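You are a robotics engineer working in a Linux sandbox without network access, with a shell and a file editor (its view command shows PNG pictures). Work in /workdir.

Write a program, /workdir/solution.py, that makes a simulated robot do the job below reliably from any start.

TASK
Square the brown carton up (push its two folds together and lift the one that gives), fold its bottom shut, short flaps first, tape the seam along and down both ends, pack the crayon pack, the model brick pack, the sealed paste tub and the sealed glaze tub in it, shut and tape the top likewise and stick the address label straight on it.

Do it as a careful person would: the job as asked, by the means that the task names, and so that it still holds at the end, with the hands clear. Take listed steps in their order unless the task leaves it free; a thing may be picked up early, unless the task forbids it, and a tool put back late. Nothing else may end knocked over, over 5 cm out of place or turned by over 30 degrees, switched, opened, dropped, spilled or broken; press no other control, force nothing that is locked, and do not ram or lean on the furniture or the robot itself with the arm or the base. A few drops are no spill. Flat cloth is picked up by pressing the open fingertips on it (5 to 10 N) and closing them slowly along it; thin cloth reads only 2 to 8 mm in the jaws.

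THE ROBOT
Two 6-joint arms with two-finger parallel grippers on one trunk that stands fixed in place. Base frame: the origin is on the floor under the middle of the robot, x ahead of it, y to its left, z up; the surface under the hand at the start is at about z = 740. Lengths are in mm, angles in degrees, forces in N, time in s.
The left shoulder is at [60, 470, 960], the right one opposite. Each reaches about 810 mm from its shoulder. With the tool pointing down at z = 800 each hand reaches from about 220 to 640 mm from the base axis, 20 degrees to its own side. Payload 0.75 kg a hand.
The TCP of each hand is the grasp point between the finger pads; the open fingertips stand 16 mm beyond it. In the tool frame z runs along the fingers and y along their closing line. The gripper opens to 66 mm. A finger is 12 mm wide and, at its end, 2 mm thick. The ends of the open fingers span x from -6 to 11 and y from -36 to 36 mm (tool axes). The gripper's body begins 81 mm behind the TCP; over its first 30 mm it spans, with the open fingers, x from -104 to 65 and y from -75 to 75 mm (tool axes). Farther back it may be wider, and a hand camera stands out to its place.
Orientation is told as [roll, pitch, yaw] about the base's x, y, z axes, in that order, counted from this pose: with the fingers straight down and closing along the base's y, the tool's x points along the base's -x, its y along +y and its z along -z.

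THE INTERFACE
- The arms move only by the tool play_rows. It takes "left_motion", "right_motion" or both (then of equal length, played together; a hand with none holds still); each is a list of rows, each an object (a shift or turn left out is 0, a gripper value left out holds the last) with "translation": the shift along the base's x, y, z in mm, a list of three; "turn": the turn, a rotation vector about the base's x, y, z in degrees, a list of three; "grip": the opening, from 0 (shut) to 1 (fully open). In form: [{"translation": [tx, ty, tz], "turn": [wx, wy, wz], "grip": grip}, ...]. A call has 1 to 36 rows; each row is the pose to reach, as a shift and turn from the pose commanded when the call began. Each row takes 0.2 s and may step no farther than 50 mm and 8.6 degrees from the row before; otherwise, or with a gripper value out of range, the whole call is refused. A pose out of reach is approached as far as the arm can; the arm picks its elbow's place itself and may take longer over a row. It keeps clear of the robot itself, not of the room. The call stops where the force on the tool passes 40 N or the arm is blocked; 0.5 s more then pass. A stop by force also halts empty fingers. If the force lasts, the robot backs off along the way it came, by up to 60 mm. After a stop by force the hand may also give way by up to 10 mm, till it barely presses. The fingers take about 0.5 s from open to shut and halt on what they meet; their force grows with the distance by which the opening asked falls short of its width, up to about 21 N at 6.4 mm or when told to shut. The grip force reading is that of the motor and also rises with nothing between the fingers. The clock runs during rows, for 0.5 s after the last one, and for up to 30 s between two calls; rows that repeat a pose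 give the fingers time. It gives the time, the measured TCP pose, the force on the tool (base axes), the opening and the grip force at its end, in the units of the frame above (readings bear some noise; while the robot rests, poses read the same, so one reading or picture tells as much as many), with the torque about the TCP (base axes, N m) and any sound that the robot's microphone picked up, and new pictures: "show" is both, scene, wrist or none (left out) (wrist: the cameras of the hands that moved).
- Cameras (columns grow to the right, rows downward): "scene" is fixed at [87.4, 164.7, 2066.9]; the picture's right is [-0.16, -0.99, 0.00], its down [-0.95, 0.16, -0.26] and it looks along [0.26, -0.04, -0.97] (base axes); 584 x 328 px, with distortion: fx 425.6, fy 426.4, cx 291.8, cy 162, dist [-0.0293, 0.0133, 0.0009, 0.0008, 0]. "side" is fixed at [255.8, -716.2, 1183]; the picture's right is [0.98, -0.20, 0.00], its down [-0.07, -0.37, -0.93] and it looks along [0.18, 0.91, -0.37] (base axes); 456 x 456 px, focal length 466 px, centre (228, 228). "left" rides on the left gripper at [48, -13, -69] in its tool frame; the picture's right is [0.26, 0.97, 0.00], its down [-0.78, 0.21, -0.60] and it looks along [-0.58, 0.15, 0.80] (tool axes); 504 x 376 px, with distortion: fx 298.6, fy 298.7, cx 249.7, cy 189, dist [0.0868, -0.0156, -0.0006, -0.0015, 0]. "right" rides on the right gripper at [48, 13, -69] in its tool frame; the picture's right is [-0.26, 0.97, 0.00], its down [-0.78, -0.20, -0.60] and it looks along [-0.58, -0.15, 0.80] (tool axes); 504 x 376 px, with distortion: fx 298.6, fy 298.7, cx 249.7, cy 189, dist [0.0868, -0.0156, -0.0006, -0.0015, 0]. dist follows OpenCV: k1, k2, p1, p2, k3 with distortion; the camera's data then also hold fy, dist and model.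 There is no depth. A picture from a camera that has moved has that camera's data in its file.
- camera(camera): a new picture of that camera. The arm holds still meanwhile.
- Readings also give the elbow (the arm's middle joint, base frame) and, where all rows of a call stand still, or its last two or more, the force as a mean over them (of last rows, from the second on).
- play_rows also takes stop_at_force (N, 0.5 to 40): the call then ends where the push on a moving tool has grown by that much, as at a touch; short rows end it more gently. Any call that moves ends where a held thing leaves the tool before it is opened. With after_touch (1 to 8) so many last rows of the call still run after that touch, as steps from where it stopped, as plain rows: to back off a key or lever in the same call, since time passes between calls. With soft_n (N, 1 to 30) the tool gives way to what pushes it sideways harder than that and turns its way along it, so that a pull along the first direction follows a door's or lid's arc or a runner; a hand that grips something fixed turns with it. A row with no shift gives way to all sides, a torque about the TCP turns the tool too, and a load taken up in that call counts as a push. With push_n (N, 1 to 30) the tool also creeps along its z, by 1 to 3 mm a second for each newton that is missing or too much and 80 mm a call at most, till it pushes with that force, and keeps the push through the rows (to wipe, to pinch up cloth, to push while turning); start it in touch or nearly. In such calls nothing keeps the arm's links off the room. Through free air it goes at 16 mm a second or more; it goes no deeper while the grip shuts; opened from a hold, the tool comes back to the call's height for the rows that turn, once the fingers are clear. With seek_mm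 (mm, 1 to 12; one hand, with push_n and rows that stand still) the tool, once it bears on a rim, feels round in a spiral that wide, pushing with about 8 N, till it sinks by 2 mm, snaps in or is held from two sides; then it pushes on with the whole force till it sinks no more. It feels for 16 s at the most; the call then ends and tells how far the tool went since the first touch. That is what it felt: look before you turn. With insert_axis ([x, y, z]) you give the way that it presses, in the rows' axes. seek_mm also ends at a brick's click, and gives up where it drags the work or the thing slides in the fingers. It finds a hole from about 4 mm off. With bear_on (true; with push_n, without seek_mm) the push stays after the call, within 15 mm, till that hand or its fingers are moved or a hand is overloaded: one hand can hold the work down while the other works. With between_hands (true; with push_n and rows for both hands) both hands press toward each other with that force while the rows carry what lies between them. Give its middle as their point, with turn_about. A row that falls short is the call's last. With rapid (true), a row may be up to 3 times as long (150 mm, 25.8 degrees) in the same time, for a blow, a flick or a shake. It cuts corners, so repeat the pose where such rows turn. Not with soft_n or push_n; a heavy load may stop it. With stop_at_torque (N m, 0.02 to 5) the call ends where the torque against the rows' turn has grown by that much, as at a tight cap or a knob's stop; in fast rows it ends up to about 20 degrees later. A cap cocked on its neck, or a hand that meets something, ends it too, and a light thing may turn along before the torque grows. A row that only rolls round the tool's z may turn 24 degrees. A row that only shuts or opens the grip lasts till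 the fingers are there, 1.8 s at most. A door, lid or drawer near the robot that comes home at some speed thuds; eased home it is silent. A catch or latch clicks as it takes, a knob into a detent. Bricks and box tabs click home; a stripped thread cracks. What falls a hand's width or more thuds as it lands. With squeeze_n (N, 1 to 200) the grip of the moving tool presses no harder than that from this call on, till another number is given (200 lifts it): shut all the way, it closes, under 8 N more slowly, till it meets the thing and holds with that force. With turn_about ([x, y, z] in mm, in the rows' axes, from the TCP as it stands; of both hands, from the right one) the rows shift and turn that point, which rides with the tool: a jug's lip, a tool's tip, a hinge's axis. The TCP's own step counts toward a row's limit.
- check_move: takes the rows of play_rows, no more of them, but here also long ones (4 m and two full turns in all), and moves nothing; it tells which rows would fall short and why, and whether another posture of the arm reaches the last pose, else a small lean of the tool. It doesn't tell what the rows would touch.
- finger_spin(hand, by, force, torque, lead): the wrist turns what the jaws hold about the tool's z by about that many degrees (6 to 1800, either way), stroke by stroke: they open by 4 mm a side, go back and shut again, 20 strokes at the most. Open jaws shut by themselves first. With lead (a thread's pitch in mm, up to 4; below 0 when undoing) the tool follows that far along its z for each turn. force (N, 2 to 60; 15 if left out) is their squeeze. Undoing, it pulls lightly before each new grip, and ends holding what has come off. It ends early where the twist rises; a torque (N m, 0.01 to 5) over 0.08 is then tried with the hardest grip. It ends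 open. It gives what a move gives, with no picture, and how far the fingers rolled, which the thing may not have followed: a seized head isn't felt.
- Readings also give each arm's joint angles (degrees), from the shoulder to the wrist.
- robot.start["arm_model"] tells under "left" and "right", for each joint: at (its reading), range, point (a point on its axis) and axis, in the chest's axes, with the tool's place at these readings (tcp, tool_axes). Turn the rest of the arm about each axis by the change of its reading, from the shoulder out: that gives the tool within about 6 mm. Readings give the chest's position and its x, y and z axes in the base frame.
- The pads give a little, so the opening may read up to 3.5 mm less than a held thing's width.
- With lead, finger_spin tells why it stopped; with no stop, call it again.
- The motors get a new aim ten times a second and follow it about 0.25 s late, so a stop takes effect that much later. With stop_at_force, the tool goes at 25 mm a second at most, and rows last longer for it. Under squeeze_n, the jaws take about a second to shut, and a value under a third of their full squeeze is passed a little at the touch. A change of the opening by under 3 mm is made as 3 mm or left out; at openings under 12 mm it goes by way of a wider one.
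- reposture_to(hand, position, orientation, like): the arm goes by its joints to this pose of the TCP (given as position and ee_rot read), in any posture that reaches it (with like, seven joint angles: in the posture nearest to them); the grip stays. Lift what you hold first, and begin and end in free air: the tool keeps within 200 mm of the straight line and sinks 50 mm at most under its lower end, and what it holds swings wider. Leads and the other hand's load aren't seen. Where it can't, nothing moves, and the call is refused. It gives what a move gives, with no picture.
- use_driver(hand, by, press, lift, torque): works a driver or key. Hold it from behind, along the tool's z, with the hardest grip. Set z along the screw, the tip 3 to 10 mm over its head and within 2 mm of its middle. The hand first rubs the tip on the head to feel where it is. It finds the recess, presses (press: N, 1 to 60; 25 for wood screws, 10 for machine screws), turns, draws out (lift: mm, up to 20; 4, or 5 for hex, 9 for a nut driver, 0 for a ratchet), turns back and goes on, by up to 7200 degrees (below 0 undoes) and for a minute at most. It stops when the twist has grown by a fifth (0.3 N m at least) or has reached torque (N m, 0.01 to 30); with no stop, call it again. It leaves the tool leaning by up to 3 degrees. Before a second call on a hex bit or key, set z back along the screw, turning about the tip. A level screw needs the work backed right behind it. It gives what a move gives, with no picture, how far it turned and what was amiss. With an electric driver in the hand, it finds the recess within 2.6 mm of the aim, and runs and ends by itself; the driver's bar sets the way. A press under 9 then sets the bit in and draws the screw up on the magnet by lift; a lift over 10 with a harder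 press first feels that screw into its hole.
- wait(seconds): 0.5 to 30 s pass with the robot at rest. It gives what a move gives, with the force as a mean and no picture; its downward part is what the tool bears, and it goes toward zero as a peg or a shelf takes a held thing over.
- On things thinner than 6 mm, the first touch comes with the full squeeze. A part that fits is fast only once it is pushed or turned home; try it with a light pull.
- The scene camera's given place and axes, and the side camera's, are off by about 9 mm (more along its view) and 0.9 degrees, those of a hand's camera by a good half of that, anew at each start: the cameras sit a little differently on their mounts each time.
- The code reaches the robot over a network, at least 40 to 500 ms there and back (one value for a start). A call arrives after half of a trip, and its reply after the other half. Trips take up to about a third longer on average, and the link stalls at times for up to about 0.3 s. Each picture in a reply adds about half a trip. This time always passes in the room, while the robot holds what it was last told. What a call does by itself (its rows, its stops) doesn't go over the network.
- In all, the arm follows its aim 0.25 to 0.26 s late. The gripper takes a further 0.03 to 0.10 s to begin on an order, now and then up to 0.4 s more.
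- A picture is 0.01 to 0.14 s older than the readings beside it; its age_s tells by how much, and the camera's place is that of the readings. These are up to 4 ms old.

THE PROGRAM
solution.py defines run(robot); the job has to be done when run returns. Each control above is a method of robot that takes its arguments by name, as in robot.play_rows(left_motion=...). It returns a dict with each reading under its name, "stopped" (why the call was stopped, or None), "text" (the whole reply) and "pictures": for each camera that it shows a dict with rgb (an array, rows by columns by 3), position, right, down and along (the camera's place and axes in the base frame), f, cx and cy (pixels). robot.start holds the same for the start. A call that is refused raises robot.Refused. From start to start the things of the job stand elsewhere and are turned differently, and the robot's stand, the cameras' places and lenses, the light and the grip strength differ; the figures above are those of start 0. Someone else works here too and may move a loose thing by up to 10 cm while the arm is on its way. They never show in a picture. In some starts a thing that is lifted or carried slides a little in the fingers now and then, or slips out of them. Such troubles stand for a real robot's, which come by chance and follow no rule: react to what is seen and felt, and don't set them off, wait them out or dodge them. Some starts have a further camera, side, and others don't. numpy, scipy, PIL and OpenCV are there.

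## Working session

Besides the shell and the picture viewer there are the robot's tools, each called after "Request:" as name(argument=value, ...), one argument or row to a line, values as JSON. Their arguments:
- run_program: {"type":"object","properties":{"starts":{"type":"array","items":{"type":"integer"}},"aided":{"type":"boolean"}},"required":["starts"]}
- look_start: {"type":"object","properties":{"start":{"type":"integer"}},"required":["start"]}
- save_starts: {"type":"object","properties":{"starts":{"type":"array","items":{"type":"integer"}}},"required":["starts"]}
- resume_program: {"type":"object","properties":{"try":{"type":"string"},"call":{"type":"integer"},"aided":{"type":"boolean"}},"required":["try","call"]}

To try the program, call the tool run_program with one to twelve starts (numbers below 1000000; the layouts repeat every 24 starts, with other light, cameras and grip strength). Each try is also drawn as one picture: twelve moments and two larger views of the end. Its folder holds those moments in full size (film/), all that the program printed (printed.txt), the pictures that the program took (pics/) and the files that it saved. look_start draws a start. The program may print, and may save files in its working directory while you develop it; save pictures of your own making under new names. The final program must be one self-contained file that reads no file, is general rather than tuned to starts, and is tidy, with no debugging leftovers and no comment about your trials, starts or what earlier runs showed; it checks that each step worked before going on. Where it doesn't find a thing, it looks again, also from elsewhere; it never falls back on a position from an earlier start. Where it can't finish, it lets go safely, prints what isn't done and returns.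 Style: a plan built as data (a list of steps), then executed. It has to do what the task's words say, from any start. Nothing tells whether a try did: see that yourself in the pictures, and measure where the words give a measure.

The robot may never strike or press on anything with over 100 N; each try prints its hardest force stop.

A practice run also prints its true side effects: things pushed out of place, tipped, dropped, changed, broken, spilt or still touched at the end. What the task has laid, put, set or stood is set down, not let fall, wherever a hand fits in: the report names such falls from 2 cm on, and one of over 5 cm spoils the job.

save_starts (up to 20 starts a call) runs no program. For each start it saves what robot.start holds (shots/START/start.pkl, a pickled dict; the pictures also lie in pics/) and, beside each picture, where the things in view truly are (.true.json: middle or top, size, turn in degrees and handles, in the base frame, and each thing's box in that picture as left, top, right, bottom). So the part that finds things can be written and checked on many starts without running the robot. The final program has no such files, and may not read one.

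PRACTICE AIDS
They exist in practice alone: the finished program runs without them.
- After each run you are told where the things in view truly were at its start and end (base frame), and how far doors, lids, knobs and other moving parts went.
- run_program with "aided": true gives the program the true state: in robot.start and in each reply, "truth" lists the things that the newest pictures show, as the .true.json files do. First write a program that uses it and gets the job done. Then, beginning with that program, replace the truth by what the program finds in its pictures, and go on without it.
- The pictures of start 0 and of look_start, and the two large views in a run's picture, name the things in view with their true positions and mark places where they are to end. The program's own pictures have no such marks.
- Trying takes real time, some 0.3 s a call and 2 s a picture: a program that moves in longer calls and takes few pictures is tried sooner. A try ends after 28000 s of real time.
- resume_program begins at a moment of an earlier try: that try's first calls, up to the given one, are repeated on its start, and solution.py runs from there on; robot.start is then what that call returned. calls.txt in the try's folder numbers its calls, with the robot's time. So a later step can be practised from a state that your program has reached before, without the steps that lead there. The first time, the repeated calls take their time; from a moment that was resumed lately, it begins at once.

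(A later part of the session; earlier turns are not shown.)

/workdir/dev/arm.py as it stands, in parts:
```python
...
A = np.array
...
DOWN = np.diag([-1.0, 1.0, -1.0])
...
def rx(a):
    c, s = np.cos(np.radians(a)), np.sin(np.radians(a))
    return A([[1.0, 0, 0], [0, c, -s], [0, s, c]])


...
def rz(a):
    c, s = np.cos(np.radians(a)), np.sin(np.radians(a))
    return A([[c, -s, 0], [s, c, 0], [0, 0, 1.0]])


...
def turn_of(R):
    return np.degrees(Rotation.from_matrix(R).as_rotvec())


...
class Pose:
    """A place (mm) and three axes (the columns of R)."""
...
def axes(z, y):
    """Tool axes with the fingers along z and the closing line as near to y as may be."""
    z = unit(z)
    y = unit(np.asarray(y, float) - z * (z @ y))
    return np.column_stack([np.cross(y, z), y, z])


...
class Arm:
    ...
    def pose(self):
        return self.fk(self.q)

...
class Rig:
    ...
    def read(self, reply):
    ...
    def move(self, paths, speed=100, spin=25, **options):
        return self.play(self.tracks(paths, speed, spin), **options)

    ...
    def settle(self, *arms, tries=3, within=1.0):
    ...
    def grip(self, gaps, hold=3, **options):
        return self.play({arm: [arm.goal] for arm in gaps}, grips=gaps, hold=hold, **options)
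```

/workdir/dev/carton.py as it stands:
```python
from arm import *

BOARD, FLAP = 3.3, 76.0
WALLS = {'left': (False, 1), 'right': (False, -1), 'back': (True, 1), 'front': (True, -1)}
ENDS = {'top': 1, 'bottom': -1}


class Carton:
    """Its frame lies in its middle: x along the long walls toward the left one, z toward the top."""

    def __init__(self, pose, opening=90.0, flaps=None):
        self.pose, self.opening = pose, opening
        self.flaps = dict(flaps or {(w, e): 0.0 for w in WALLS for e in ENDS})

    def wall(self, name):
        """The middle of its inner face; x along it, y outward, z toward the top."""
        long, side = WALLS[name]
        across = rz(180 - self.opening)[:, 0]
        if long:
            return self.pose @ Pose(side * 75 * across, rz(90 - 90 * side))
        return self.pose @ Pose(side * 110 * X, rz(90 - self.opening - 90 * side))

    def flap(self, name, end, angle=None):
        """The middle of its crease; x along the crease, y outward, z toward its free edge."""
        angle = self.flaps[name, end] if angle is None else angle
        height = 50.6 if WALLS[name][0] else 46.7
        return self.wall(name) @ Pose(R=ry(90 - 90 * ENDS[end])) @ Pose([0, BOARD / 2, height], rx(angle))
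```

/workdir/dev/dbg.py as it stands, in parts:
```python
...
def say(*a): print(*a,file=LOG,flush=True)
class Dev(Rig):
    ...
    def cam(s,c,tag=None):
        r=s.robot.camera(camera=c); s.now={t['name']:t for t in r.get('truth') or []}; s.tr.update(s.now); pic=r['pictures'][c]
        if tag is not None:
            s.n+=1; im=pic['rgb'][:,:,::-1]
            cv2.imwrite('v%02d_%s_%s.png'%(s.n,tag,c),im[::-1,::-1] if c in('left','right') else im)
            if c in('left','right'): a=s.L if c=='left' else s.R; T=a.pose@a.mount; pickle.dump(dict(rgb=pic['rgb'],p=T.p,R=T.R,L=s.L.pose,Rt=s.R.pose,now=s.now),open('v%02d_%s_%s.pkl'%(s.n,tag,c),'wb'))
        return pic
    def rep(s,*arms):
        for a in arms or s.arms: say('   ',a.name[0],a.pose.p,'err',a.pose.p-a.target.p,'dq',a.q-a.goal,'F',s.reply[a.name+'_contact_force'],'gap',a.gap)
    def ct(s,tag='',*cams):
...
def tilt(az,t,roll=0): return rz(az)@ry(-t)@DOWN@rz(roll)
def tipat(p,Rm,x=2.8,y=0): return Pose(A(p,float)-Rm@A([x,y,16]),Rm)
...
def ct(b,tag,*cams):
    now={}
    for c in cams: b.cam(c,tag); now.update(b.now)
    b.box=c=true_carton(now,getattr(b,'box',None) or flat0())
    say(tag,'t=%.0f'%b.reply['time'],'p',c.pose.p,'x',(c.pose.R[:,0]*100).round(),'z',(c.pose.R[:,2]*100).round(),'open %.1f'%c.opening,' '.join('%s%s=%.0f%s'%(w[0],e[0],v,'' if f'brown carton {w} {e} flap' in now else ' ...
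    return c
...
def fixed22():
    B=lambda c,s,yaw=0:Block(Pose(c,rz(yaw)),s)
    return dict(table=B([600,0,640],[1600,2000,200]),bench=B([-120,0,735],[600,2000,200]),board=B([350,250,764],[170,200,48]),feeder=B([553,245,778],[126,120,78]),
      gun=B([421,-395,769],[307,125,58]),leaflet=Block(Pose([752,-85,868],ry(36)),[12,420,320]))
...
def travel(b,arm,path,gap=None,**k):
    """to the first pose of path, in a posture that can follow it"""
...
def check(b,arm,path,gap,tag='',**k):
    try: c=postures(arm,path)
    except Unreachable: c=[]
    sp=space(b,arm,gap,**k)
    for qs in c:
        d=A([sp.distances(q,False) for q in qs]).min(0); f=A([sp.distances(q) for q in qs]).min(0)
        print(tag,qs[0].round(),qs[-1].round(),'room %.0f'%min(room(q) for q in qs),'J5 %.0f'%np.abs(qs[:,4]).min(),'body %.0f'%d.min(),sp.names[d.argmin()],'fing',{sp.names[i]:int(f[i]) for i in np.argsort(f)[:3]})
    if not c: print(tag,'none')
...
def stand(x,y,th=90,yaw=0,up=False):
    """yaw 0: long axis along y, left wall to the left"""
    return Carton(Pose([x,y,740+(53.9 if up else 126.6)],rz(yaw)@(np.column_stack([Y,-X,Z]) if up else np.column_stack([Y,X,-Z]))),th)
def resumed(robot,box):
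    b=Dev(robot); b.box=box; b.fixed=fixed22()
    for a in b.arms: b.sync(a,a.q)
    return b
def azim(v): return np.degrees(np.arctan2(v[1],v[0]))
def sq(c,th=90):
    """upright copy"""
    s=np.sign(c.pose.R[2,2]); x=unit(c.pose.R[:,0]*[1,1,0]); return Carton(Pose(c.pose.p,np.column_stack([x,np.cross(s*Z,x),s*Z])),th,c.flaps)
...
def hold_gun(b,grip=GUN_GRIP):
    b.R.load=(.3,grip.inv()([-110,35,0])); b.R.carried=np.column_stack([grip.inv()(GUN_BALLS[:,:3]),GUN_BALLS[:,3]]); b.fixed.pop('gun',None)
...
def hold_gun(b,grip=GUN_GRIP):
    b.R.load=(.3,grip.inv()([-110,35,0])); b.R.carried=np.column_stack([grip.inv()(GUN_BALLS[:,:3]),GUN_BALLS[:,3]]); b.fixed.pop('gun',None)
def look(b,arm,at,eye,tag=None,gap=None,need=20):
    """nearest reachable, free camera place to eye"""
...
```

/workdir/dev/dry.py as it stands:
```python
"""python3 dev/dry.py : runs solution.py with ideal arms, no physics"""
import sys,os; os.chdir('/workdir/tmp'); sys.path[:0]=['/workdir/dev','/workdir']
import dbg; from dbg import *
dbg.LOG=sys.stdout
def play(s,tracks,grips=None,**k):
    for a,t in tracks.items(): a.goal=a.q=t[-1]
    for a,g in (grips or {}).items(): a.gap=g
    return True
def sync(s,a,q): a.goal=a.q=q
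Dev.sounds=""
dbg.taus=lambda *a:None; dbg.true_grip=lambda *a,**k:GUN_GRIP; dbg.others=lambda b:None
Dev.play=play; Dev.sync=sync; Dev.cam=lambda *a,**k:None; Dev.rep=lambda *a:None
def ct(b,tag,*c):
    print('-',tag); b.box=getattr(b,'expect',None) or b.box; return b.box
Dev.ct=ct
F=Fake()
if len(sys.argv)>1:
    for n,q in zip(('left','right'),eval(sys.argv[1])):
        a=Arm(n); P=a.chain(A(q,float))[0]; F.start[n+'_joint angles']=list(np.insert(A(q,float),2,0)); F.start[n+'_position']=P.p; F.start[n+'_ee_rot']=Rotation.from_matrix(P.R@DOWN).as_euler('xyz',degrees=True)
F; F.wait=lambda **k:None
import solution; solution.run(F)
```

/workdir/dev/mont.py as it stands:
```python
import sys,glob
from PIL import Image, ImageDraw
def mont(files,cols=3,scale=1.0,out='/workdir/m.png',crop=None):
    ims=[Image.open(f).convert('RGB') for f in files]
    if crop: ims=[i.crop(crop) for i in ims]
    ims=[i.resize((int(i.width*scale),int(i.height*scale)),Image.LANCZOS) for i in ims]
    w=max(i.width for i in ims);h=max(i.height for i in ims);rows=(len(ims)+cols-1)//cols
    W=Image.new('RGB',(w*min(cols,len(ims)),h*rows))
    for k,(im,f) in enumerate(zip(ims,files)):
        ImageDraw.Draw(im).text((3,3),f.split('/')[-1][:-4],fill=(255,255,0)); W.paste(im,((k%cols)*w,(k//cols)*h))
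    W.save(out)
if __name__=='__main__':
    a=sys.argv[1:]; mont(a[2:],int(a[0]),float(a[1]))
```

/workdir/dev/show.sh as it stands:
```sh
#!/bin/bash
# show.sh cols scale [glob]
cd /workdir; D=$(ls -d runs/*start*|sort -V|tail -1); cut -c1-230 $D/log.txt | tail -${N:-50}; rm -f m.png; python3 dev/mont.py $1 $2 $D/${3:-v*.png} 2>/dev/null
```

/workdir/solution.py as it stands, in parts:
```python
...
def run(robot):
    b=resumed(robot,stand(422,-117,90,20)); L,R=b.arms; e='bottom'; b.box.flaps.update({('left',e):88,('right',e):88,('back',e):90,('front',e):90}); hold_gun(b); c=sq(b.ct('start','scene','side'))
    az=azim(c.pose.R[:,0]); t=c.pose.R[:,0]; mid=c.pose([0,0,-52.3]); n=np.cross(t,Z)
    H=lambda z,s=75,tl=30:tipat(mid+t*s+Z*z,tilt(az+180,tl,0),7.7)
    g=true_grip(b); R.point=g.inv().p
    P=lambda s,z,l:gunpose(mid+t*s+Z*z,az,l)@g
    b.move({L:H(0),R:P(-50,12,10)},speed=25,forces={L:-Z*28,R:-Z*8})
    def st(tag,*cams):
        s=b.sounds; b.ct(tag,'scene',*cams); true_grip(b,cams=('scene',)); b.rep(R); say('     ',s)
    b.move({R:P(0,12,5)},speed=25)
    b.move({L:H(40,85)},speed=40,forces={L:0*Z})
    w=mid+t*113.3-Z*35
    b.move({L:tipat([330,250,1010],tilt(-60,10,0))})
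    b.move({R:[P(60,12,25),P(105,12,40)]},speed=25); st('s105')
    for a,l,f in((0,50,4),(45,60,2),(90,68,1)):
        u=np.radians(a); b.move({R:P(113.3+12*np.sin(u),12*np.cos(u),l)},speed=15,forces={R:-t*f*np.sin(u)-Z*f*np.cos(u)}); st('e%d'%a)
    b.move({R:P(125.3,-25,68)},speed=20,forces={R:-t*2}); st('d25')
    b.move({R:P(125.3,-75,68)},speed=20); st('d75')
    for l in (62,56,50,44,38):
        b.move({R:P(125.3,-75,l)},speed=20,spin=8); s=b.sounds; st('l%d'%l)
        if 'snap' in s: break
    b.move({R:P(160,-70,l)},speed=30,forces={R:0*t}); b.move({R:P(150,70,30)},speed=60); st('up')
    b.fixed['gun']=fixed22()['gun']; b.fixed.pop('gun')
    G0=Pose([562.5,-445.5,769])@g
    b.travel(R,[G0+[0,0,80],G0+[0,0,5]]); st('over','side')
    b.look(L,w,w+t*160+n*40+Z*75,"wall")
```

```bash
cd /workdir; dev/show.sh 2 1 'v*wall_left.png' | grep -v '^ *$' | cut -c1-110; python3 dev/mont.py 2 1 runs/049*/v*wall_left.png runs/049*/v*over_side.png
```

```text
    r [ 343.7  130.7 1050. ] err [ 6.2 -3.9  0.9] dq [-0.6 -0.1  0.1  0.  -0.2  0.2] F [-2.1, -14.5, -3.8] gap
e90 t=520 p [ 422.2 -120.3  866.4] x [-33.  94.  -0.] z [  -0.   -0. -100.] open 92.4 lt=0 lb=90 rt=0? rb=94 b
  grip [-10.    0.7   1.7] res 10.5 roller [387.6   0.2 912.6]
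    r [ 343.7  144.  1028.3] err [12.7 -8.5  8.9] dq [-1.2 -1.   0.6 -0.5 -0.4  5.3] F [2.3, 5.9, 0.1] gap 24.
d25 t=523 p [ 422.2 -120.3  866.4] x [-33.  94.  -0.] z [  -0.   -0. -100.] open 92.4 lt=0 lb=90 rt=0? rb=94 b
  grip [-9.4  1.1  1. ] res 15.6 roller [385.8   4.6 896.8]
    r [ 341.4  146.8 1013.7] err [10.4 -5.7 19.3] dq [-1.  -1.5  0.1 -0.9 -0.1  5.1] F [-0.2, -2.3, 3.6] gap 2
d75 t=527 p [ 422.3 -120.2  866.4] x [-33.  94.   0.] z [  -0.   -0. -100.] open 92.4 lt=0 lb=90 rt=0? rb=94? 
  grip [-8.4  1.2  1.4] res 17.7 roller [381.1  -9.1 842.4]
    r [340.  147.5 940.4] err [ 8.9 -5.  -4. ] dq [-0.8  0.1  0.2  0.5 -0.1 -0.9] F [-1.1, -8.8, -5.0] gap 27.
      heard: snap
!! STOP stopped in row 4 (right hand): the force on the tool passed its limit at 40 N (the readings are from a
l62 t=530 p [ 422.3 -120.2  866.4] x [-33.  94.   0.] z [  -0.   -0. -100.] open 92.4 lt=0 lb=90 rt=0? rb=94? 
  grip [-8.8  1.   0.8] res 17.0 roller [377.4 -11.5 819.7]
    r [339.2 143.5 921.8] err [-0.  -0.1 -0.5] dq [-0.  -0.  -0.1  0.4  0.   0.1] F [-1.7, -10.4, -3.2] gap 27
!! STOP stopped in row 4 (right hand): the force on the tool passed its limit at 40 N (the readings are from a
l56 t=534 p [ 422.3 -120.2  866.4] x [-33.  94.   0.] z [  -0.   -0. -100.] open 92.4 lt=0 lb=90 rt=0? rb=94? 
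  grip [-8.9  1.1  1.3] res 16.2 roller [374.  -13.5 799.4]
    r [338.4 139.4 905.3] err [-0.  -0.1 -0.4] dq [-0.  -0.  -0.1  0.4  0.   0.1] F [-1.5, -12.5, -2.6] gap 27
!! STOP stopped in row 4 (right hand): the force on the tool passed its limit at 40 N (the readings are from a
l50 t=537 p [ 422.3 -120.2  866.4] x [-33.  94.   0.] z [  -0.   -0. -100.] open 92.4 lt=0 lb=90 rt=0? rb=94? 
  grip [-9.6  0.5  1.5] res 10.9 roller [374.4 -19.  781.4]
    r [338.4 133.7 888.5] err [ 0.  -0.  -0.1] dq [-0.  -0.1  0.1  0.1  0.1  0. ] F [0.9, 3.2, -5.3] gap 25.1
l44 t=544 p [ 422.2 -120.3  866.4] x [-33.  94.  -0.] z [  -0.   -0. -100.] open 92.4 lt=0 lb=90 rt=0? rb=94 b
  grip [-9.2  1.2  1.1] res 7.5 roller [375.3   0.7 837.1]
    r [348.4 101.9 994.7] err [-1.3  0.8 -5.8] dq [0.1 0.4 0.2 0.1 0.2 0.8] F [-0.5, -0.2, -6.3] gap 24.6
l38 t=546 p [ 422.2 -120.6  866.4] x [-33.  94.   0.] z [  -0.    0. -100.] open 92.4 lt=0 lb=90 rt=0? rb=94 b
  grip [-9.4  1.3  1.4] res 7.2 roller [374.5   1.9 837.6]
    r [ 353.5   86.4 1005.6] err [-2.   1.2 -5.1] dq [ 0.2  0.5 -0.2  0.4 -0.1  0.7] F [1.1, 11.8, -5.9] gap 2
up t=552 p [ 422.3 -120.5  866.3] x [-33.  94.   0.] z [  -0.    0. -100.] open 92.4 lt=0 lb=90 rt=0? rb=94? b
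  grip [-9.3  1.4  1.1] res 7.1 roller [367.6  24.9 983.7]
    r [ 355.5   86.7 1162. ] err [ 0.2  1.  -4.2] dq [-0.   0.2  0.1  0.3  0.1  0.7] F [-1.0, -6.2, -8.5] gap 
  travel r 2 [  10.    4.  132.    1.   34. -164.] [  10.   17.  135.   -1.   18. -162.] clear 77 table
   off [ 0.1  0.1  0.1 -0.1  0.3 -0. ]
over t=563 p [ 422.2 -120.8  866.6] x [-33.  94.   0.] z [  -0.    0. -100.] open 92.4 lt=0? lb=90? rt=-0 rb=9
  grip [ 0.8 -5.8  1.4] res 23.4 roller [ 563.9 -445.3  881.4]
    r [ 374.8 -412.5  841.3] err [-2.1 -0.5 -1.2] dq [ 0.   0.1  0.1 -0.1  0.3 -0.1] F [-1.4, -0.5, -4.9] gap 
  look cost 0
  travel l 1 [ 43.  19.  94.  23.  51. -71.] [ 43.  19.  94.  23.  51. -71.] clear 72 left
   off [ 0.1  0.1 -0.1 -0.2  0.2  0.2]
```

View /workdir/m.png

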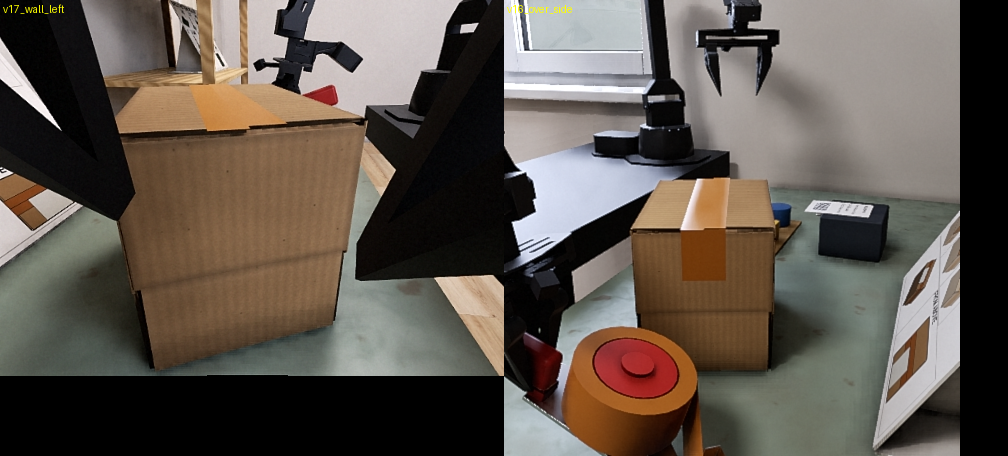

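```bash
cd /workdir
python3 - <<'E'
s=open('solution.py').read()
s=s.replace("b.move({L:tipat([330,250,1010],tilt(-60,10,0))})","b.move({L:tipat([330,250,1010],tilt(-60,10,0))}); b.move({L:tipat([480,420,950],tilt(-30,10,0))})")
s=s.replace("for l in (62,56,50,44,38):","b.look(L,w,w+t*60+n*170+Z*0,'d75')\n    for l in (62,56,50,44,38):")
s=s.replace("s=b.sounds; st('l%d'%l)","s=b.sounds; st('l%d'%l,'left')")
open('solution.py','w').write(s)
E
python3 dev/dry.py "[[-20,0,100,0,80,0],[60,30,80,80,-65,-125]]" | grep -v '^-\|^ *$'
```

```text
  look cost 48
  travel l 1 [  30.   62.   34.   43.   97. -124.] [  30.   62.   34.   43.   97. -124.] clear 25 back
   off [0. 0. 0. 0. 0. 0.]
  travel r 2 [   9.    8.  126.    4.   46. -168.] [   9.   20.  128.    4.   31. -168.] clear 77 table
   off [0. 0. 0. 0. 0. 0.]
  look cost 0
  travel l 2 [ 43.  19.  95.  23.  51. -71.] [ 43.  19.  95.  23.  51. -71.] clear 70 left
   off [0. 0. 0. 0. 0. 0.]
```

Request:
resume_program(
  try="049_start22",
  call=307,
  aided=true,
)

```text
start 22: the program crashed; ended at 563 s after 64 calls; force stops 7, the hardest at 40 N; side effects: tape gun is still touched; picture: runs/050_start22/film.png
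truly, at the start (base frame, mm): crayon pack middle [305.0, 290.0, 758.0], turned -90.0 degrees; brown carton inside top [350.0, -10.0, 818.0], turned -90.0 degrees; model brick pack middle [395.0, 200.0, 765.0], turned -90.0 degrees; sealed paste tub middle [395.0, 310.0, 768.0], turned -90.0 degrees; sealed glaze tub middle [305.0, 182.0, 767.0], turned -90.0 degrees; address label middle [529.0, 245.0, 815.0], turned -90.0 degrees; label feeder middle [555.0, 245.0, 777.0], turned -90.0 degrees; brown carton left bottom flap middle [310.0, 25.0, 748.0], turned to 0.0 degrees (shut 90.0, open 0.0); brown carton front bottom flap middle [306.0, -10.0, 742.0], turned to 0.0 degrees (shut 90.0, open 0.0); brown carton left wall middle [395.0, 25.0, 748.0], turned to 2.0 degrees (shut 90.0, open 0.0); order parts board middle [350.0, 250.0, 744.0], turned -90.0 degrees; brown carton back wall middle [395.0, -160.0, 751.0], turned to 178.0 degrees (shut 90.0, open 0.0); brown carton back bottom flap middle [306.0, -160.0, 751.0], turned to 0.0 degrees (shut 90.0, open 0.0); brown carton left top flap middle [480.0, 25.0, 748.0], turned to 0.0 degrees (shut 90.0, open 0.0); brown carton front top flap middle [484.0, -10.0, 742.0], turned to 0.0 degrees (shut 90.0, open 0.0); brown carton right bottom flap middle [310.0, -195.0, 744.0], turned to -0.0 degrees (shut 90.0, open 0.0)
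truly, at the end (base frame, mm): brown carton middle [355.0, -160.0, 866.0], turned -72.0 degrees; crayon pack middle [305.0, 290.0, 758.0], turned -90.0 degrees; brown carton inside top [428.0, -137.0, 911.0], turned -72.0 degrees; model brick pack middle [395.0, 200.0, 765.0], turned -90.0 degrees; sealed paste tub middle [395.0, 310.0, 768.0], turned -90.0 degrees; sealed glaze tub middle [305.0, 182.0, 767.0], turned -90.0 degrees; address label middle [529.0, 245.0, 815.0], turned -90.0 degrees; red tape gun middle [383.0, 113.0, 889.0], turned -64.0 degrees; brown carton left wall middle [393.0, -27.0, 866.0], turned to 92.4 degrees (shut 90.0, open 0.0); brown carton left bottom flap middle [407.0, -63.0, 913.0], turned to 90.0 degrees (shut 90.0, open 0.0); brown carton left top flap middle [394.0, -27.0, 782.0], turned to 0.4 degrees (shut 90.0, open 0.0); brown carton back wall middle [500.0, -107.0, 866.0], turned to 87.6 degrees (shut 90.0, open 0.0); order parts board middle [350.0, 250.0, 744.0], turned -90.0 degrees; brown carton back bottom flap middle [463.0, -119.0, 917.0], turned to 90.3 degrees (shut 90.0, open 0.0); brown carton back top flap middle [499.0, -107.0, 778.0], turned to 1.4 degrees (shut 90.0, open 0.0); brown carton front bottom flap middle [392.0, -148.0, 917.0], turned to 90.2 degrees (shut 90.0, open 0.0)
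truly, parts that move: brown carton left bottom flap turns from 90 (shut) to 0 (open) degrees: 0 at the start, 0 to 90.8 on the way, 90 at the end; brown carton front bottom flap turns from 90 (shut) to 0 (open) degrees: 0 at the start, 0 to 90.4 on the way, 90.2 at the end; brown carton left wall turns from 90 (shut) to 0 (open) degrees: 2 at the start, 2 to 92.4 on the way, 92.4 at the end; brown carton back wall turns from 90 (shut) to 0 (open) degrees: 178 at the start, 87.6 to 178 on the way, 87.6 at the end; brown carton back bottom flap turns from 90 (shut) to 0 (open) degrees: 0 at the start, 0 to 90.3 on the way, 90.3 at the end; brown carton left top flap turns from 90 (shut) to 0 (open) degrees: 0 at the start, 0 to 0.4 on the way, 0.4 at the end; brown carton front top flap turns from 90 (shut) to 0 (open) degrees: 0 at the start, -0.7 to 0.2 on the way, 0.2 at the end; brown carton right bottom flap turns from 90 (shut) to 0 (open) degrees: -0 at the start, -0 to 93.8 on the way, 93.7 at the end
Traceback (most recent call last):
  File "solution.py", line 28, in run
    b.travel(R,[G0+[0,0,80],G0+[0,0,5]]); st('over','side')
    ~~~~~~~~^^^^^^^^^^^^^^^^^^^^^^^^^^^^
  File "/workdir/dev/dbg.py", line 125, in travel
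    say('   off',arm.q-arm.goal); b.sync(arm,way[-1])
                                  ~~~~~~^^^^^^^^^^^^^
  File "/workdir/dev/arm.py", line 196, in sync
    self.read(self.robot.reposture_to(hand=arm.name, position=arm.aim.p.tolist(), orientation=angles.tolist(), like=np.insert(q, 2, 0).tolist()))
              ~~~~~~~~~~~~~~~~~~~~~~~^^^^^^^^^^^^^^^^^^^^^^^^^^^^^^^^^^^^^^^^^^^^^^^^^^^^^^^^^^^^^^^^^^^^^^^^^^^^^^^^^^^^^^^^^^^^^^^^^^^^^^^^^^^
Refused: it found no way there; nothing moved
```

```bash
cd /workdir; dev/show.sh 3 .7 'v*_left.png' | grep -v '^ *$' | cut -c1-120 | sed 's/x \[.*//'
```

```text
start t=487 p [ 422.1 -117.4  866.5] 
  grip [-9.5  1.7  2.4] res 1.5 roller [ 438.6 -166.4  930.1]
s105 t=512 p [ 420.1 -115.3  866.4] 
  grip [-8.8  1.4  1.2] res 1.2 roller [384.8 -20.6 928.3]
    r [ 364.6   69.4 1093.2] err [ 4.2 -2.1 -1.3] dq [-0.4  0.2 -0.3  0.5 -0.1  0.4] F [0.8, -1.2, 2.4] gap 21.9
      heard: rip, rip, rip, ripheard: rip, rip
e0 t=516 p [ 420.  -115.3  866.4] 
  grip [-8.6  1.4  1.3] res 1.5 roller [380.7 -13.5 928.1]
    r [ 351.4  102.6 1074.4] err [ 3.  -2.1 -1.4] dq [-0.3  0.  -0.   0.3 -0.2  0.5] F [-1.5, -12.0, -2.6] gap 21.9
e45 t=520 p [ 419.9 -115.4  866.4] 
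  grip [-9.   0.9  1.3] res 1.5 roller [382.4 -10.1 927. ]
    r [ 341.8  131.5 1046.3] err [ 4.3 -3.1 -2.8] dq [-0.4 -0.3  1.1 -0.2  0.2 -0.3] F [1.6, 9.1, -2.9] gap 21.9
e90 t=524 p [ 420.  -115.3  866.4] 
  grip [-8.6  0.8  1.4] res 1.6 roller [378.7  -5.3 925.5]
    r [ 334.1  150.8 1023.6] err [ 3.1 -1.7  4.2] dq [-0.3 -0.2 -0.4  0.2 -0.1 -1.6] F [-2.6, -16.2, -3.1] gap 21.9
d25 t=526 p [ 424.5 -125.3  866.4] 
  grip [-9.1  0.5  1.6] res 1.8 roller [380.   -6.1 887.9]
    r [334.8 150.7 985.3] err [ 3.7 -1.9 -9.1] dq [-0.4  0.6  0.3  0.3  0.  -0.6] F [1.1, 6.2, -7.4] gap 21.9
d75 t=530 p [ 425.2 -128.2  866.4] 
  grip [-9.   0.4  1.1] res 2.1 roller [380.3  -5.8 844.6]
    r [336.2 149.5 944.8] err [ 5.1 -3.   0.4] dq [-0.5 -0.3  0.3  0.3  0.  -0.4] F [-2.4, -16.0, -1.9] gap 21.9
  look cost 31
  travel l 1 [  30.   62.   36.   50.   96. -132.] [  30.   62.   36.   50.   96. -132.] clear 22 back
   off [ 0.  -0.2  0.7  0.  -0.2  0.1]
!! STOP stopped in row 4 (right hand): the force on the tool passed its limit at 40 N (the readings are from after the s
l62 t=540 p [ 426.2 -130.9  866.4] 
  grip [-9.4  0.6  1.2] res 1.7 roller [377.4  -8.9 816.7]
    r [337.8 143.5 922.8] err [ 0.3 -0.3 -1. ] dq [-0.   0.1 -0.2  0.4 -0.   0.3] F [-0.7, -4.6, -4.2] gap 21.9
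!! STOP stopped in row 4 (right hand): the force on the tool passed its limit at 40 N (the readings are from after the s
l56 t=544 p [ 426.2 -130.9  866.4] 
  grip [-8.9  0.5  1.4] res 1.6 roller [370.7 -11.  796.1]
    r [336.9 139.1 907.5] err [ 0.1  0.1 -0.1] dq [-0.   0.  -0.2  0.4  0.   0.4] F [-0.4, 0.9, -4.4] gap 21.9
      heard: snap
!! STOP stopped in row 3 (right hand): the force on the tool passed its limit at 40 N (the readings are from after the s
up t=550 p [ 426.2 -130.9  866.4] 
  grip [-8.9  0.3  1.2] res 1.5 roller [358.3  29.1 814.4]
    r [328.  159.5 949.6] err [-0.1 -0.1 -0.8] dq [-0.  -0.  -0.   0.4  0.   0.2] F [-0.4, -12.0, -3.4] gap 21.9
  travel r 4 [  10.    4.  132.    1.   34. -164.] [  10.   17.  135.   -1.   18. -162.] clear 73 right
!! STOP stopped in row 3 (right hand): the force on the tool passed its limit at 40 N (the readings are from after the s
!! STOP stopped in row 3 (right hand): the force on the tool passed its limit at 40 N (the readings are from after the s
!! STOP stopped in row 3 (right hand): the force on the tool passed its limit at 40 N (the readings are from after the s
!! STOP stopped in row 3 (right hand): the force on the tool passed its limit at 40 N (the readings are from after the s
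   off [-0.  -0.1  0.1  0.1  0.1  0.7]
```

View /workdir/m.png

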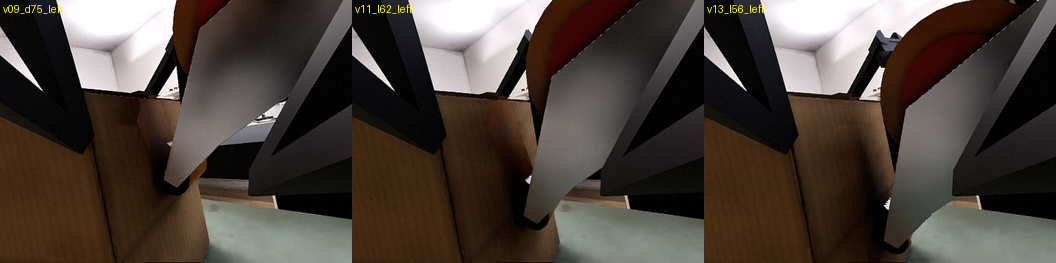

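```bash
cd /workdir
cat >> dev/dbg.py <<'E'
def clamp(pose,side,p,out=0):
    """open fingertips on a short wall; p>0: pointing toward the carton's top"""
    z=A([-side*np.cos(np.radians(p)),0,np.sin(np.radians(p))]); Rm=axes(z,Y)
    if Rm[2,0]>0: Rm=axes(z,-Y)
    return pose@tipat([side*(113.3+out+4.9*abs(np.sin(np.radians(p)))),0,0],Rm)
def flip(b,goal,way=1,f=9,p0=30,p1=-35):
    L,R=b.arms; c=sq(b.box); S=((L,1),(R,-1))
    az0,az1=azim(c.pose.R[:,0]),azim(goal.pose.R[:,0]); base=np.column_stack([X,-Y,-Z])
    def at(u,z):
        k=min(1,u*2.5); p=c.pose.p+(goal.pose.p-c.pose.p)*k; p[2]=z
        return Pose(p,rz(az0+(az1-az0)*k)@rx(way*180*u)@base)
    steps=[(c.pose,p0),(at(0,880),p0)]+[(at(u,905),p0+(p1-p0)*u) for u in np.linspace(0,1,13)[1:]]+[(at(1,820),p1),(goal.pose,p1)]
    path={a:[clamp(P,s,p) for P,p in steps] for a,s in S}
    for a,s in S: b.check(a,path[a],60,a.name)
    for a,s in S: b.travel(a,[clamp(c.pose,s,p0,25)]+path[a],gap=60)
    b.move({a:clamp(c.pose,s,p0,4) for a,s in S}); b.settle(L,R)
    F=lambda P,s:-s*f*P.R[:,0]
    b.move({a:path[a][0] for a,s in S},speed=20,forces={a:F(c.pose,s) for a,s in S}); b.ct('clamped','scene','side'); b.rep()
    for i in range(1,len(steps)):
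        b.move({a:path[a][i] for a,s in S},speed=60,forces={a:F(steps[i][0],s) for a,s in S})
        if i%3==1 or i>13:
            b.box=Carton(steps[i][0],90,b.box.flaps); k=b.ct('f%d'%i,'scene','side'); say('     off',k.pose.p-steps[i][0].p,turn_of(k.pose.R@steps[i][0].R.T))
    b.rep(); b.move({a:clamp(goal.pose,s,p1,25) for a,s in S},speed=30,forces={L:0*Z,R:0*Z}); b.ct('flipped','scene','side')
E
cat > solution.py <<'E'
import sys; sys.path.insert(0,'/workdir/dev')
from dbg import *
def run(robot):
    b=resumed(robot,stand(422,-120,90,19)); L,R=b.arms; e='bottom'; b.box.flaps.update({('left',e):88,('right',e):88,('back',e):90,('front',e):90}); hold_gun(b); c=sq(b.ct('start','scene','side'))
    b.move({R:tipat([378,-412,770],DOWN@rz(180))},speed=50); b.move({R:tipat([378,-412,744],DOWN@rz(180))},speed=20); R.load=None; R.carried=np.zeros((0,4)); b.grip({R:50}); b.move({R:R.target+[0,0,110]}); b.fixed=fixed22()
    b.cam('side'); say(b.now.get('red tape gun'))
    flip(b,stand(400,-30,90,5,True),WAY)
WAY=1
E
python3 dev/dry.py "[[43,19,95,23,51,-71],[10,4,132,1,34,-164]]" | grep -v '^-\|^ *$\|off' | cut -c1-200; sed -i 's/^WAY=1/WAY=-1/' solution.py;  python3 dev/dry.py "[[43,19,95,23,51,-71],[10,4,132,1,34,-164]]" | grep -v '^-\|^ *$\|off' | cut -c1-200; tail -1 runs/049*/calls.txt
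```

```text
None
left [  49.   30.  106.  -59.  -20. -139.] [ 34.  35. 111. -84. -37.  42.] room 34 J5 19 body 5 board fing {'left': 0, 'board': 5, ('left', 'bottom'): 16}
right [   6.   37.   92. -117.  -80. -127.] [ 21.  36. 110. -95. -53.  45.] room 15 J5 53 body -26 ('front', 'bottom') fing {('front', 'bottom'): -26, ('right', 'bottom'): -22, 'right': -18}
  travel l 2 [  47.   27.  112.  -56.  -23. -143.] [ 34.  35. 111. -84. -37.  42.] clear 26 left
  travel r 2 [   3.   38.   90. -119.  -83. -127.] [ 21.  36. 110. -95. -53.  45.] clear 26 right
None
left [ 49.  30. 106. 121.  28.  41.] [  34.   35.  111.   96.   44. -138.] room 32 J5 27 body 5 board fing {'left': 0, 'board': 5, ('left', 'bottom'): 14}
right [ 6. 37. 92. 63. 79. 53.] [  21.   36.  110.   85.   52. -135.] room 31 J5 52 body -26 ('front', 'bottom') fing {('front', 'bottom'): -26, ('right', 'bottom'): -22, 'right': -19}
  travel l 2 [ 47.  27. 112. 124.  30.  37.] [  34.   35.  111.   96.   44. -138.] clear 26 left
  travel r 2 [ 3. 38. 90. 61. 82. 53.] [  21.   36.  110.   85.   52. -135.] clear 26 right
370 567.5 s camera
```

```bash
cd /workdir; sed -i 's/True),WAY)/True),WAY,p1=-45)/' solution.py; python3 dev/dry.py "[[43,19,95,23,51,-71],[10,4,132,1,34,-164]]" | grep -v '^-\|^ *$\|off' | cut -c1-120
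```

```text
None
left [ 49.  30. 106. 121.  28.  41.] [  36.   32.  108.   77.   36. -118.] room 32 J5 27 body 24 board fing {'left': 0, 
right [ 6. 37. 92. 63. 79. 53.] [  24.   32.  109.   73.   45. -121.] room 29 J5 45 body -33 right fing {'right': -33, (
  travel l 2 [ 47.  27. 112. 124.  30.  37.] [  36.   32.  108.   77.   36. -118.] clear 26 left
  travel r 2 [ 3. 38. 90. 61. 82. 53.] [  24.   32.  109.   73.   45. -121.] clear 26 right
```

Request:
resume_program(
  try="049_start22",
  call=370,
  aided=true,
)

```text
start 22: the program ran to its end; ended at 649 s after 60 calls; force stops 4, the hardest at 40 N; side effects: none; picture: runs/051_start22/film.png
truly, at the start (base frame, mm): crayon pack middle [305.0, 290.0, 758.0], turned -90.0 degrees; brown carton inside top [350.0, -10.0, 818.0], turned -90.0 degrees; model brick pack middle [395.0, 200.0, 765.0], turned -90.0 degrees; sealed paste tub middle [395.0, 310.0, 768.0], turned -90.0 degrees; sealed glaze tub middle [305.0, 182.0, 767.0], turned -90.0 degrees; address label middle [529.0, 245.0, 815.0], turned -90.0 degrees; label feeder middle [555.0, 245.0, 777.0], turned -90.0 degrees; brown carton left bottom flap middle [310.0, 25.0, 748.0], turned to 0.0 degrees (shut 90.0, open 0.0); brown carton front bottom flap middle [306.0, -10.0, 742.0], turned to 0.0 degrees (shut 90.0, open 0.0); brown carton left wall middle [395.0, 25.0, 748.0], turned to 2.0 degrees (shut 90.0, open 0.0); order parts board middle [350.0, 250.0, 744.0], turned -90.0 degrees; brown carton back wall middle [395.0, -160.0, 751.0], turned to 178.0 degrees (shut 90.0, open 0.0); brown carton back bottom flap middle [306.0, -160.0, 751.0], turned to 0.0 degrees (shut 90.0, open 0.0); brown carton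 left top flap middle [480.0, 25.0, 748.0], turned to 0.0 degrees (shut 90.0, open 0.0); brown carton front top flap middle [484.0, -10.0, 742.0], turned to 0.0 degrees (shut 90.0, open 0.0); brown carton right bottom flap middle [310.0, -195.0, 744.0], turned to -0.0 degrees (shut 90.0, open 0.0)
truly, at the end (base frame, mm): brown carton middle [397.0, -28.0, 866.0], turned -90.0 degrees; crayon pack middle [305.0, 290.0, 758.0], turned -90.0 degrees; brown carton inside top [474.0, -28.0, 911.0], turned -90.0 degrees; model brick pack middle [395.0, 200.0, 765.0], turned -90.0 degrees; sealed paste tub middle [395.0, 310.0, 768.0], turned -90.0 degrees; sealed glaze tub middle [305.0, 182.0, 767.0], turned -90.0 degrees; address label middle [529.0, 245.0, 815.0], turned -90.0 degrees; brown carton right top flap middle [473.0, -136.0, 781.0], turned to 1.4 degrees (shut 90.0, open 0.0); brown carton right wall middle [474.0, -137.0, 866.0], turned to 92.4 degrees (shut 90.0, open 0.0); brown carton left top flap middle [474.0, 86.0, 781.0], turned to 0.9 degrees (shut 90.0, open 0.0); brown carton left wall middle [474.0, 87.0, 866.0], turned to 92.4 degrees (shut 90.0, open 0.0); brown carton right bottom flap middle [472.0, -99.0, 911.0], turned to 93.3 degrees (shut 90.0, open 0.0); order parts board middle [350.0, 250.0, 744.0], turned -90.0 degrees; brown carton front top flap middle [394.0, -28.0, 778.0], turned to -4.8 degrees (shut 90.0, open 0.0); brown carton left bottom flap middle [475.0, 49.0, 913.0], turned to 89.9 degrees (shut 90.0, open 0.0); brown carton front bottom flap middle [435.0, -28.0, 917.0], turned to 90.2 degrees (shut 90.0, open 0.0)
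truly, parts that move: brown carton left bottom flap turns from 90 (shut) to 0 (open) degrees: 0 at the start, 0 to 90.8 on the way, 89.9 at the end; brown carton front bottom flap turns from 90 (shut) to 0 (open) degrees: 0 at the start, 0 to 90.4 on the way, 90.2 at the end; brown carton left wall turns from 90 (shut) to 0 (open) degrees: 2 at the start, 2 to 92.4 on the way, 92.4 at the end; brown carton back wall turns from 90 (shut) to 0 (open) degrees: 178 at the start, 87.6 to 178 on the way, 87.6 at the end; brown carton back bottom flap turns from 90 (shut) to 0 (open) degrees: 0 at the start, 0 to 90.3 on the way, 90.1 at the end; brown carton left top flap turns from 90 (shut) to 0 (open) degrees: 0 at the start, 0 to 0.9 on the way, 0.9 at the end; brown carton front top flap turns from 90 (shut) to 0 (open) degrees: 0 at the start, -12.4 to 0.5 on the way, -4.8 at the end; brown carton right bottom flap turns from 90 (shut) to 0 (open) degrees: -0 at the start, -0 to 93.8 on the way, 93.3 at the end
left [ 49.  30. 106. 123.  27.  40.] [  36.   32.  108.   77.   36. -118.] room 32 J5 26 body 24 board fing {'left': 0, ('left', 'bottom'): 13, ('back', 'bottom'): 18}
right [ 6. 38. 91. 63. 80. 54.] [  24.   32.  109.   73.   45. -121.] room 29 J5 45 body -36 right fing {'right': -36, ('right', 'bottom'): -32, ('front', 'bottom'): -29}
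```

```bash
cd /workdir; dev/show.sh 5 .5 'v*_side.png' | grep -v '^ *$' | cut -c1-150 | sed 's/lt=.*//'
```

```text
start t=569 p [ 422.3 -120.6  866.4] x [-33.  94.   0.] z [  -0.    0. -100.] open 92.4 
{'name': 'red tape gun', 'centre': [418.0, -395.0, 769.0], 'size': [307.0, 125.0, 58.0], 'yaw': 0.0, 'tilt': 0, 'foot_top_z': [740.0, 798.0], 'handles
  travel l 2 [ 48.  27. 112. 125.  30.  36.] [  36.   32.  108.   77.   36. -118.] clear 24 left
   off [-0.2 -0.2 -0.1 -0.2 -0.1  0. ]
  travel r 2 [ 3. 39. 89. 61. 82. 53.] [  24.   32.  109.   73.   45. -121.] clear 24 right
   off [-0.1 -0.1  0.  -0.1  0.1 -0.1]
clamped t=615 p [ 420.3 -120.   866.4] x [-30.  95.  -0.] z [   0.   -0. -100.] open 92.4 
    l [378.1   3.9 868.7] err [-0.7  0.9 -3.3] dq [ 0.2  0.2  0.3  1.7 -0.1 -1.4] F [-1.9, 6.8, -1.5] gap 60.0
    r [ 464.4 -244.3  871.9] err [-1.4 -0.1 -0.1] dq [ 0.  -0.1  0.2 -0.2  0.1 -0.1] F [2.2, -6.9, -0.6] gap 59.8
f1 t=616 p [ 420.5 -120.8  866.4] x [-30.  95.  -0.] z [   0.   -0. -100.] open 92.4 
     off [ -1.7  -0.3 -13.6] [-0. -0. -2.]
f4 t=622 p [410.1 -67.  866.4] x [-18.  98.  -0.] z [  -0.   -0. -100.] open 92.4 
     off [  1.7  -3.  -38.6] [-8.1 44.3 -0. ]
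f7 t=628 p [422.5 -30.9 866.3] x [ -8. 100.  -0.] z [   0.   -0. -100.] open 92.4 
     off [ 22.5  -0.9 -38.7] [-7.4 89.7 -0.5]
f10 t=634 p [451.5 -26.5 866.4] x [ -4. 100.  -0.] z [  -0.   -0. -100.] open 92.4 
     off [ 51.5   3.5 -38.6] [ -8.6 134.8  -1.3]
f13 t=639 p [451.5 -26.4 866.4] x [ -4. 100.  -0.] z [  -0.   -0. -100.] open 92.4 
     off [ 51.5   3.6 -38.6] [  11.5 -179.6    0. ]
!! STOP stopped in row 7 (left hand): the force on the tool passed its limit at 40 N (the readings are from after the stop); the commanded pose is now
f14 t=643 p [470.5 -27.9 866.3] x [ -1. 100.  -0.] z [  -0.   -0. -100.] open 92.4 
     off [70.5  2.1 46.3] [   9.2 -179.7    0. ]
f15 t=647 p [483. -25. 865.] x [  0. 100.  -0.] z [  -0.   -0. -100.] open 92.4 
     off [83.   5.  71.1] [   7.7 -179.8    0. ]
    l [399.8  95.3 824.3] err [10.8 -0.4 17.1] dq [-0.8 -1.6 -0.6  0.3  0.2 -0.1] F [-7.4, 14.0, 14.1] gap 59.8
    r [ 409.5 -154.2  806. ] err [-1.5  1.4 -1.2] dq [ 0.2  0.3 -0.1  0.1  0.2  1.1] F [1.9, -6.7, -1.1] gap 59.8
flipped t=649 p [473.6 -25.  866.3] x [  0. 100.  -0.] z [  -0.   -0. -100.] open 92.4 
```

View /workdir/m.png

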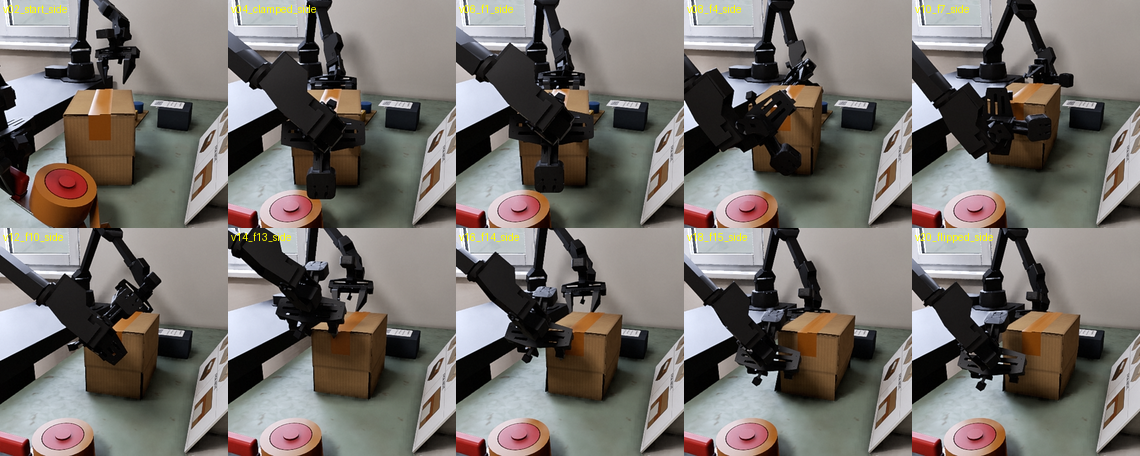

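```bash
cd /workdir; grep -n . runs/051*/calls.txt | sed -n 371,388p | cut -d: -f2 | tr '\n' ';'
cat > solution.py <<'E'
import sys; sys.path.insert(0,'/workdir/dev')
from dbg import *
def run(robot):
    b=resumed(robot,stand(422,-120,90,19)); L,R=b.arms; e='bottom'; b.box.flaps.update({('left',e):88,('right',e):88,('back',e):90,('front',e):90}); S=((L,1),(R,-1))
    for p,f in((30,9),(30,18),(15,9),(8,9)):
        c=sq(b.ct('start','scene','side'))
        b.move({a:clamp(c.pose,s,p,10) for a,s in S}); b.move({a:clamp(c.pose,s,p,3) for a,s in S}); b.settle(L,R)
        b.move({a:clamp(c.pose,s,p,0) for a,s in S},speed=10,forces={a:-s*f*c.pose.R[:,0] for a,s in S}); b.rep()
        b.move({a:clamp(c.pose+[0,0,20],s,p,0) for a,s in S},speed=20); b.rep(); b.ct('up%d_%d'%(p,f),'scene','side')
        b.move({a:clamp(c.pose,s,p,0) for a,s in S},speed=20); b.move({a:clamp(c.pose,s,p,10) for a,s in S},speed=20,forces={L:0*Z,R:0*Z})
E
```

```text
371 568.3 s reposture_to;372 569.1 s reposture_to;373 569.2 s camera;374 569.4 s camera;375 571.6 s play_rows;376 574.0 s play_rows;377 575.8 s play_rows;378 578.0 s play_rows;379 578.1 s camera;380 580.6 s play_rows;381 587.2 s play_rows;382 588.6 s play_rows;383 590.8 s play_rows;384 591.6 s reposture_to;385 593.6 s play_rows;386 600.2 s play_rows;387 602.4 s play_rows;388 606.8 s play_rows;
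```

```bash
cd /workdir; sed -n 389,398p runs/051*/calls.txt | tr '\n' ';'
```

```text
389 607.6 s reposture_to;390 609.0 s play_rows;391 610.4 s play_rows;392 611.8 s play_rows;393 613.2 s play_rows;394 614.6 s play_rows;395 614.7 s camera;396 614.9 s camera;397 616.3 s play_rows;398 616.5 s camera;
```

Request:
resume_program(
  try="051_start22",
  call=389,
  aided=true,
)

```text
start 22: the program ran to its end; ended at 673 s after 58 calls; force stops 3, the hardest at 54 N; side effects: tape gun is still touched; picture: runs/052_start22/film.png
truly, at the start (base frame, mm): crayon pack middle [305.0, 290.0, 758.0], turned -90.0 degrees; brown carton inside top [350.0, -10.0, 818.0], turned -90.0 degrees; model brick pack middle [395.0, 200.0, 765.0], turned -90.0 degrees; sealed paste tub middle [395.0, 310.0, 768.0], turned -90.0 degrees; sealed glaze tub middle [305.0, 182.0, 767.0], turned -90.0 degrees; address label middle [529.0, 245.0, 815.0], turned -90.0 degrees; label feeder middle [555.0, 245.0, 777.0], turned -90.0 degrees; brown carton left bottom flap middle [310.0, 25.0, 748.0], turned to 0.0 degrees (shut 90.0, open 0.0); brown carton front bottom flap middle [306.0, -10.0, 742.0], turned to 0.0 degrees (shut 90.0, open 0.0); brown carton left wall middle [395.0, 25.0, 748.0], turned to 2.0 degrees (shut 90.0, open 0.0); order parts board middle [350.0, 250.0, 744.0], turned -90.0 degrees; brown carton back wall middle [395.0, -160.0, 751.0], turned to 178.0 degrees (shut 90.0, open 0.0); brown carton back bottom flap middle [306.0, -160.0, 751.0], turned to 0.0 degrees (shut 90.0, open 0.0); brown carton left top flap middle [480.0, 25.0, 748.0], turned to 0.0 degrees (shut 90.0, open 0.0); brown carton front top flap middle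 [484.0, -10.0, 742.0], turned to 0.0 degrees (shut 90.0, open 0.0); brown carton right bottom flap middle [310.0, -195.0, 744.0], turned to -0.0 degrees (shut 90.0, open 0.0)
truly, at the end (base frame, mm): brown carton middle [342.0, -138.0, 866.0], turned -77.0 degrees; crayon pack middle [305.0, 290.0, 758.0], turned -90.0 degrees; brown carton inside top [416.0, -121.0, 911.0], turned -77.0 degrees; model brick pack middle [395.0, 201.0, 765.0], turned -91.0 degrees; sealed paste tub middle [395.0, 310.0, 768.0], turned -90.0 degrees; sealed glaze tub middle [305.0, 182.0, 767.0], turned -90.0 degrees; address label middle [529.0, 245.0, 815.0], turned -90.0 degrees; brown carton left wall middle [390.0, -8.0, 866.0], turned to 92.4 degrees (shut 90.0, open 0.0); brown carton right wall middle [442.0, -226.0, 866.0], turned to 92.4 degrees (shut 90.0, open 0.0); brown carton right bottom flap middle [431.0, -190.0, 911.0], turned to 93.4 degrees (shut 90.0, open 0.0); brown carton left bottom flap middle [401.0, -45.0, 913.0], turned to 89.9 degrees (shut 90.0, open 0.0); brown carton left top flap middle [390.0, -9.0, 782.0], turned to 0.3 degrees (shut 90.0, open 0.0); brown carton right top flap middle [441.0, -226.0, 782.0], turned to -0.0 degrees (shut 90.0, open 0.0); brown carton front bottom flap middle [379.0, -129.0, 917.0], turned to 90.2 degrees (shut 90.0, open 0.0); brown carton back bottom flap middle [453.0, -105.0, 917.0], turned to 90.1 degrees (shut 90.0, open 0.0); brown carton back wall middle [490.0, -97.0, 866.0], turned to 87.6 degrees (shut 90.0, open 0.0)
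truly, parts that move: brown carton left bottom flap turns from 90 (shut) to 0 (open) degrees: 0 at the start, 0 to 90 on the way, 89.9 at the end; brown carton front bottom flap turns from 90 (shut) to 0 (open) degrees: 0 at the start, 0 to 90.3 on the way, 90.2 at the end; brown carton left wall turns from 90 (shut) to 0 (open) degrees: 2 at the start, 2 to 92.4 on the way, 92.4 at the end; brown carton back wall turns from 90 (shut) to 0 (open) degrees: 178 at the start, 87.6 to 178 on the way, 87.6 at the end; brown carton back bottom flap turns from 90 (shut) to 0 (open) degrees: 0 at the start, 0 to 90.3 on the way, 90.1 at the end; brown carton left top flap turns from 90 (shut) to 0 (open) degrees: 0 at the start, 0 to 0.3 on the way, 0.3 at the end; brown carton front top flap turns from 90 (shut) to 0 (open) degrees: 0 at the start, 0 to 0.4 on the way, 0.4 at the end; brown carton right bottom flap turns from 90 (shut) to 0 (open) degrees: -0 at the start, -0 to 93.7 on the way, 93.4 at the end
```

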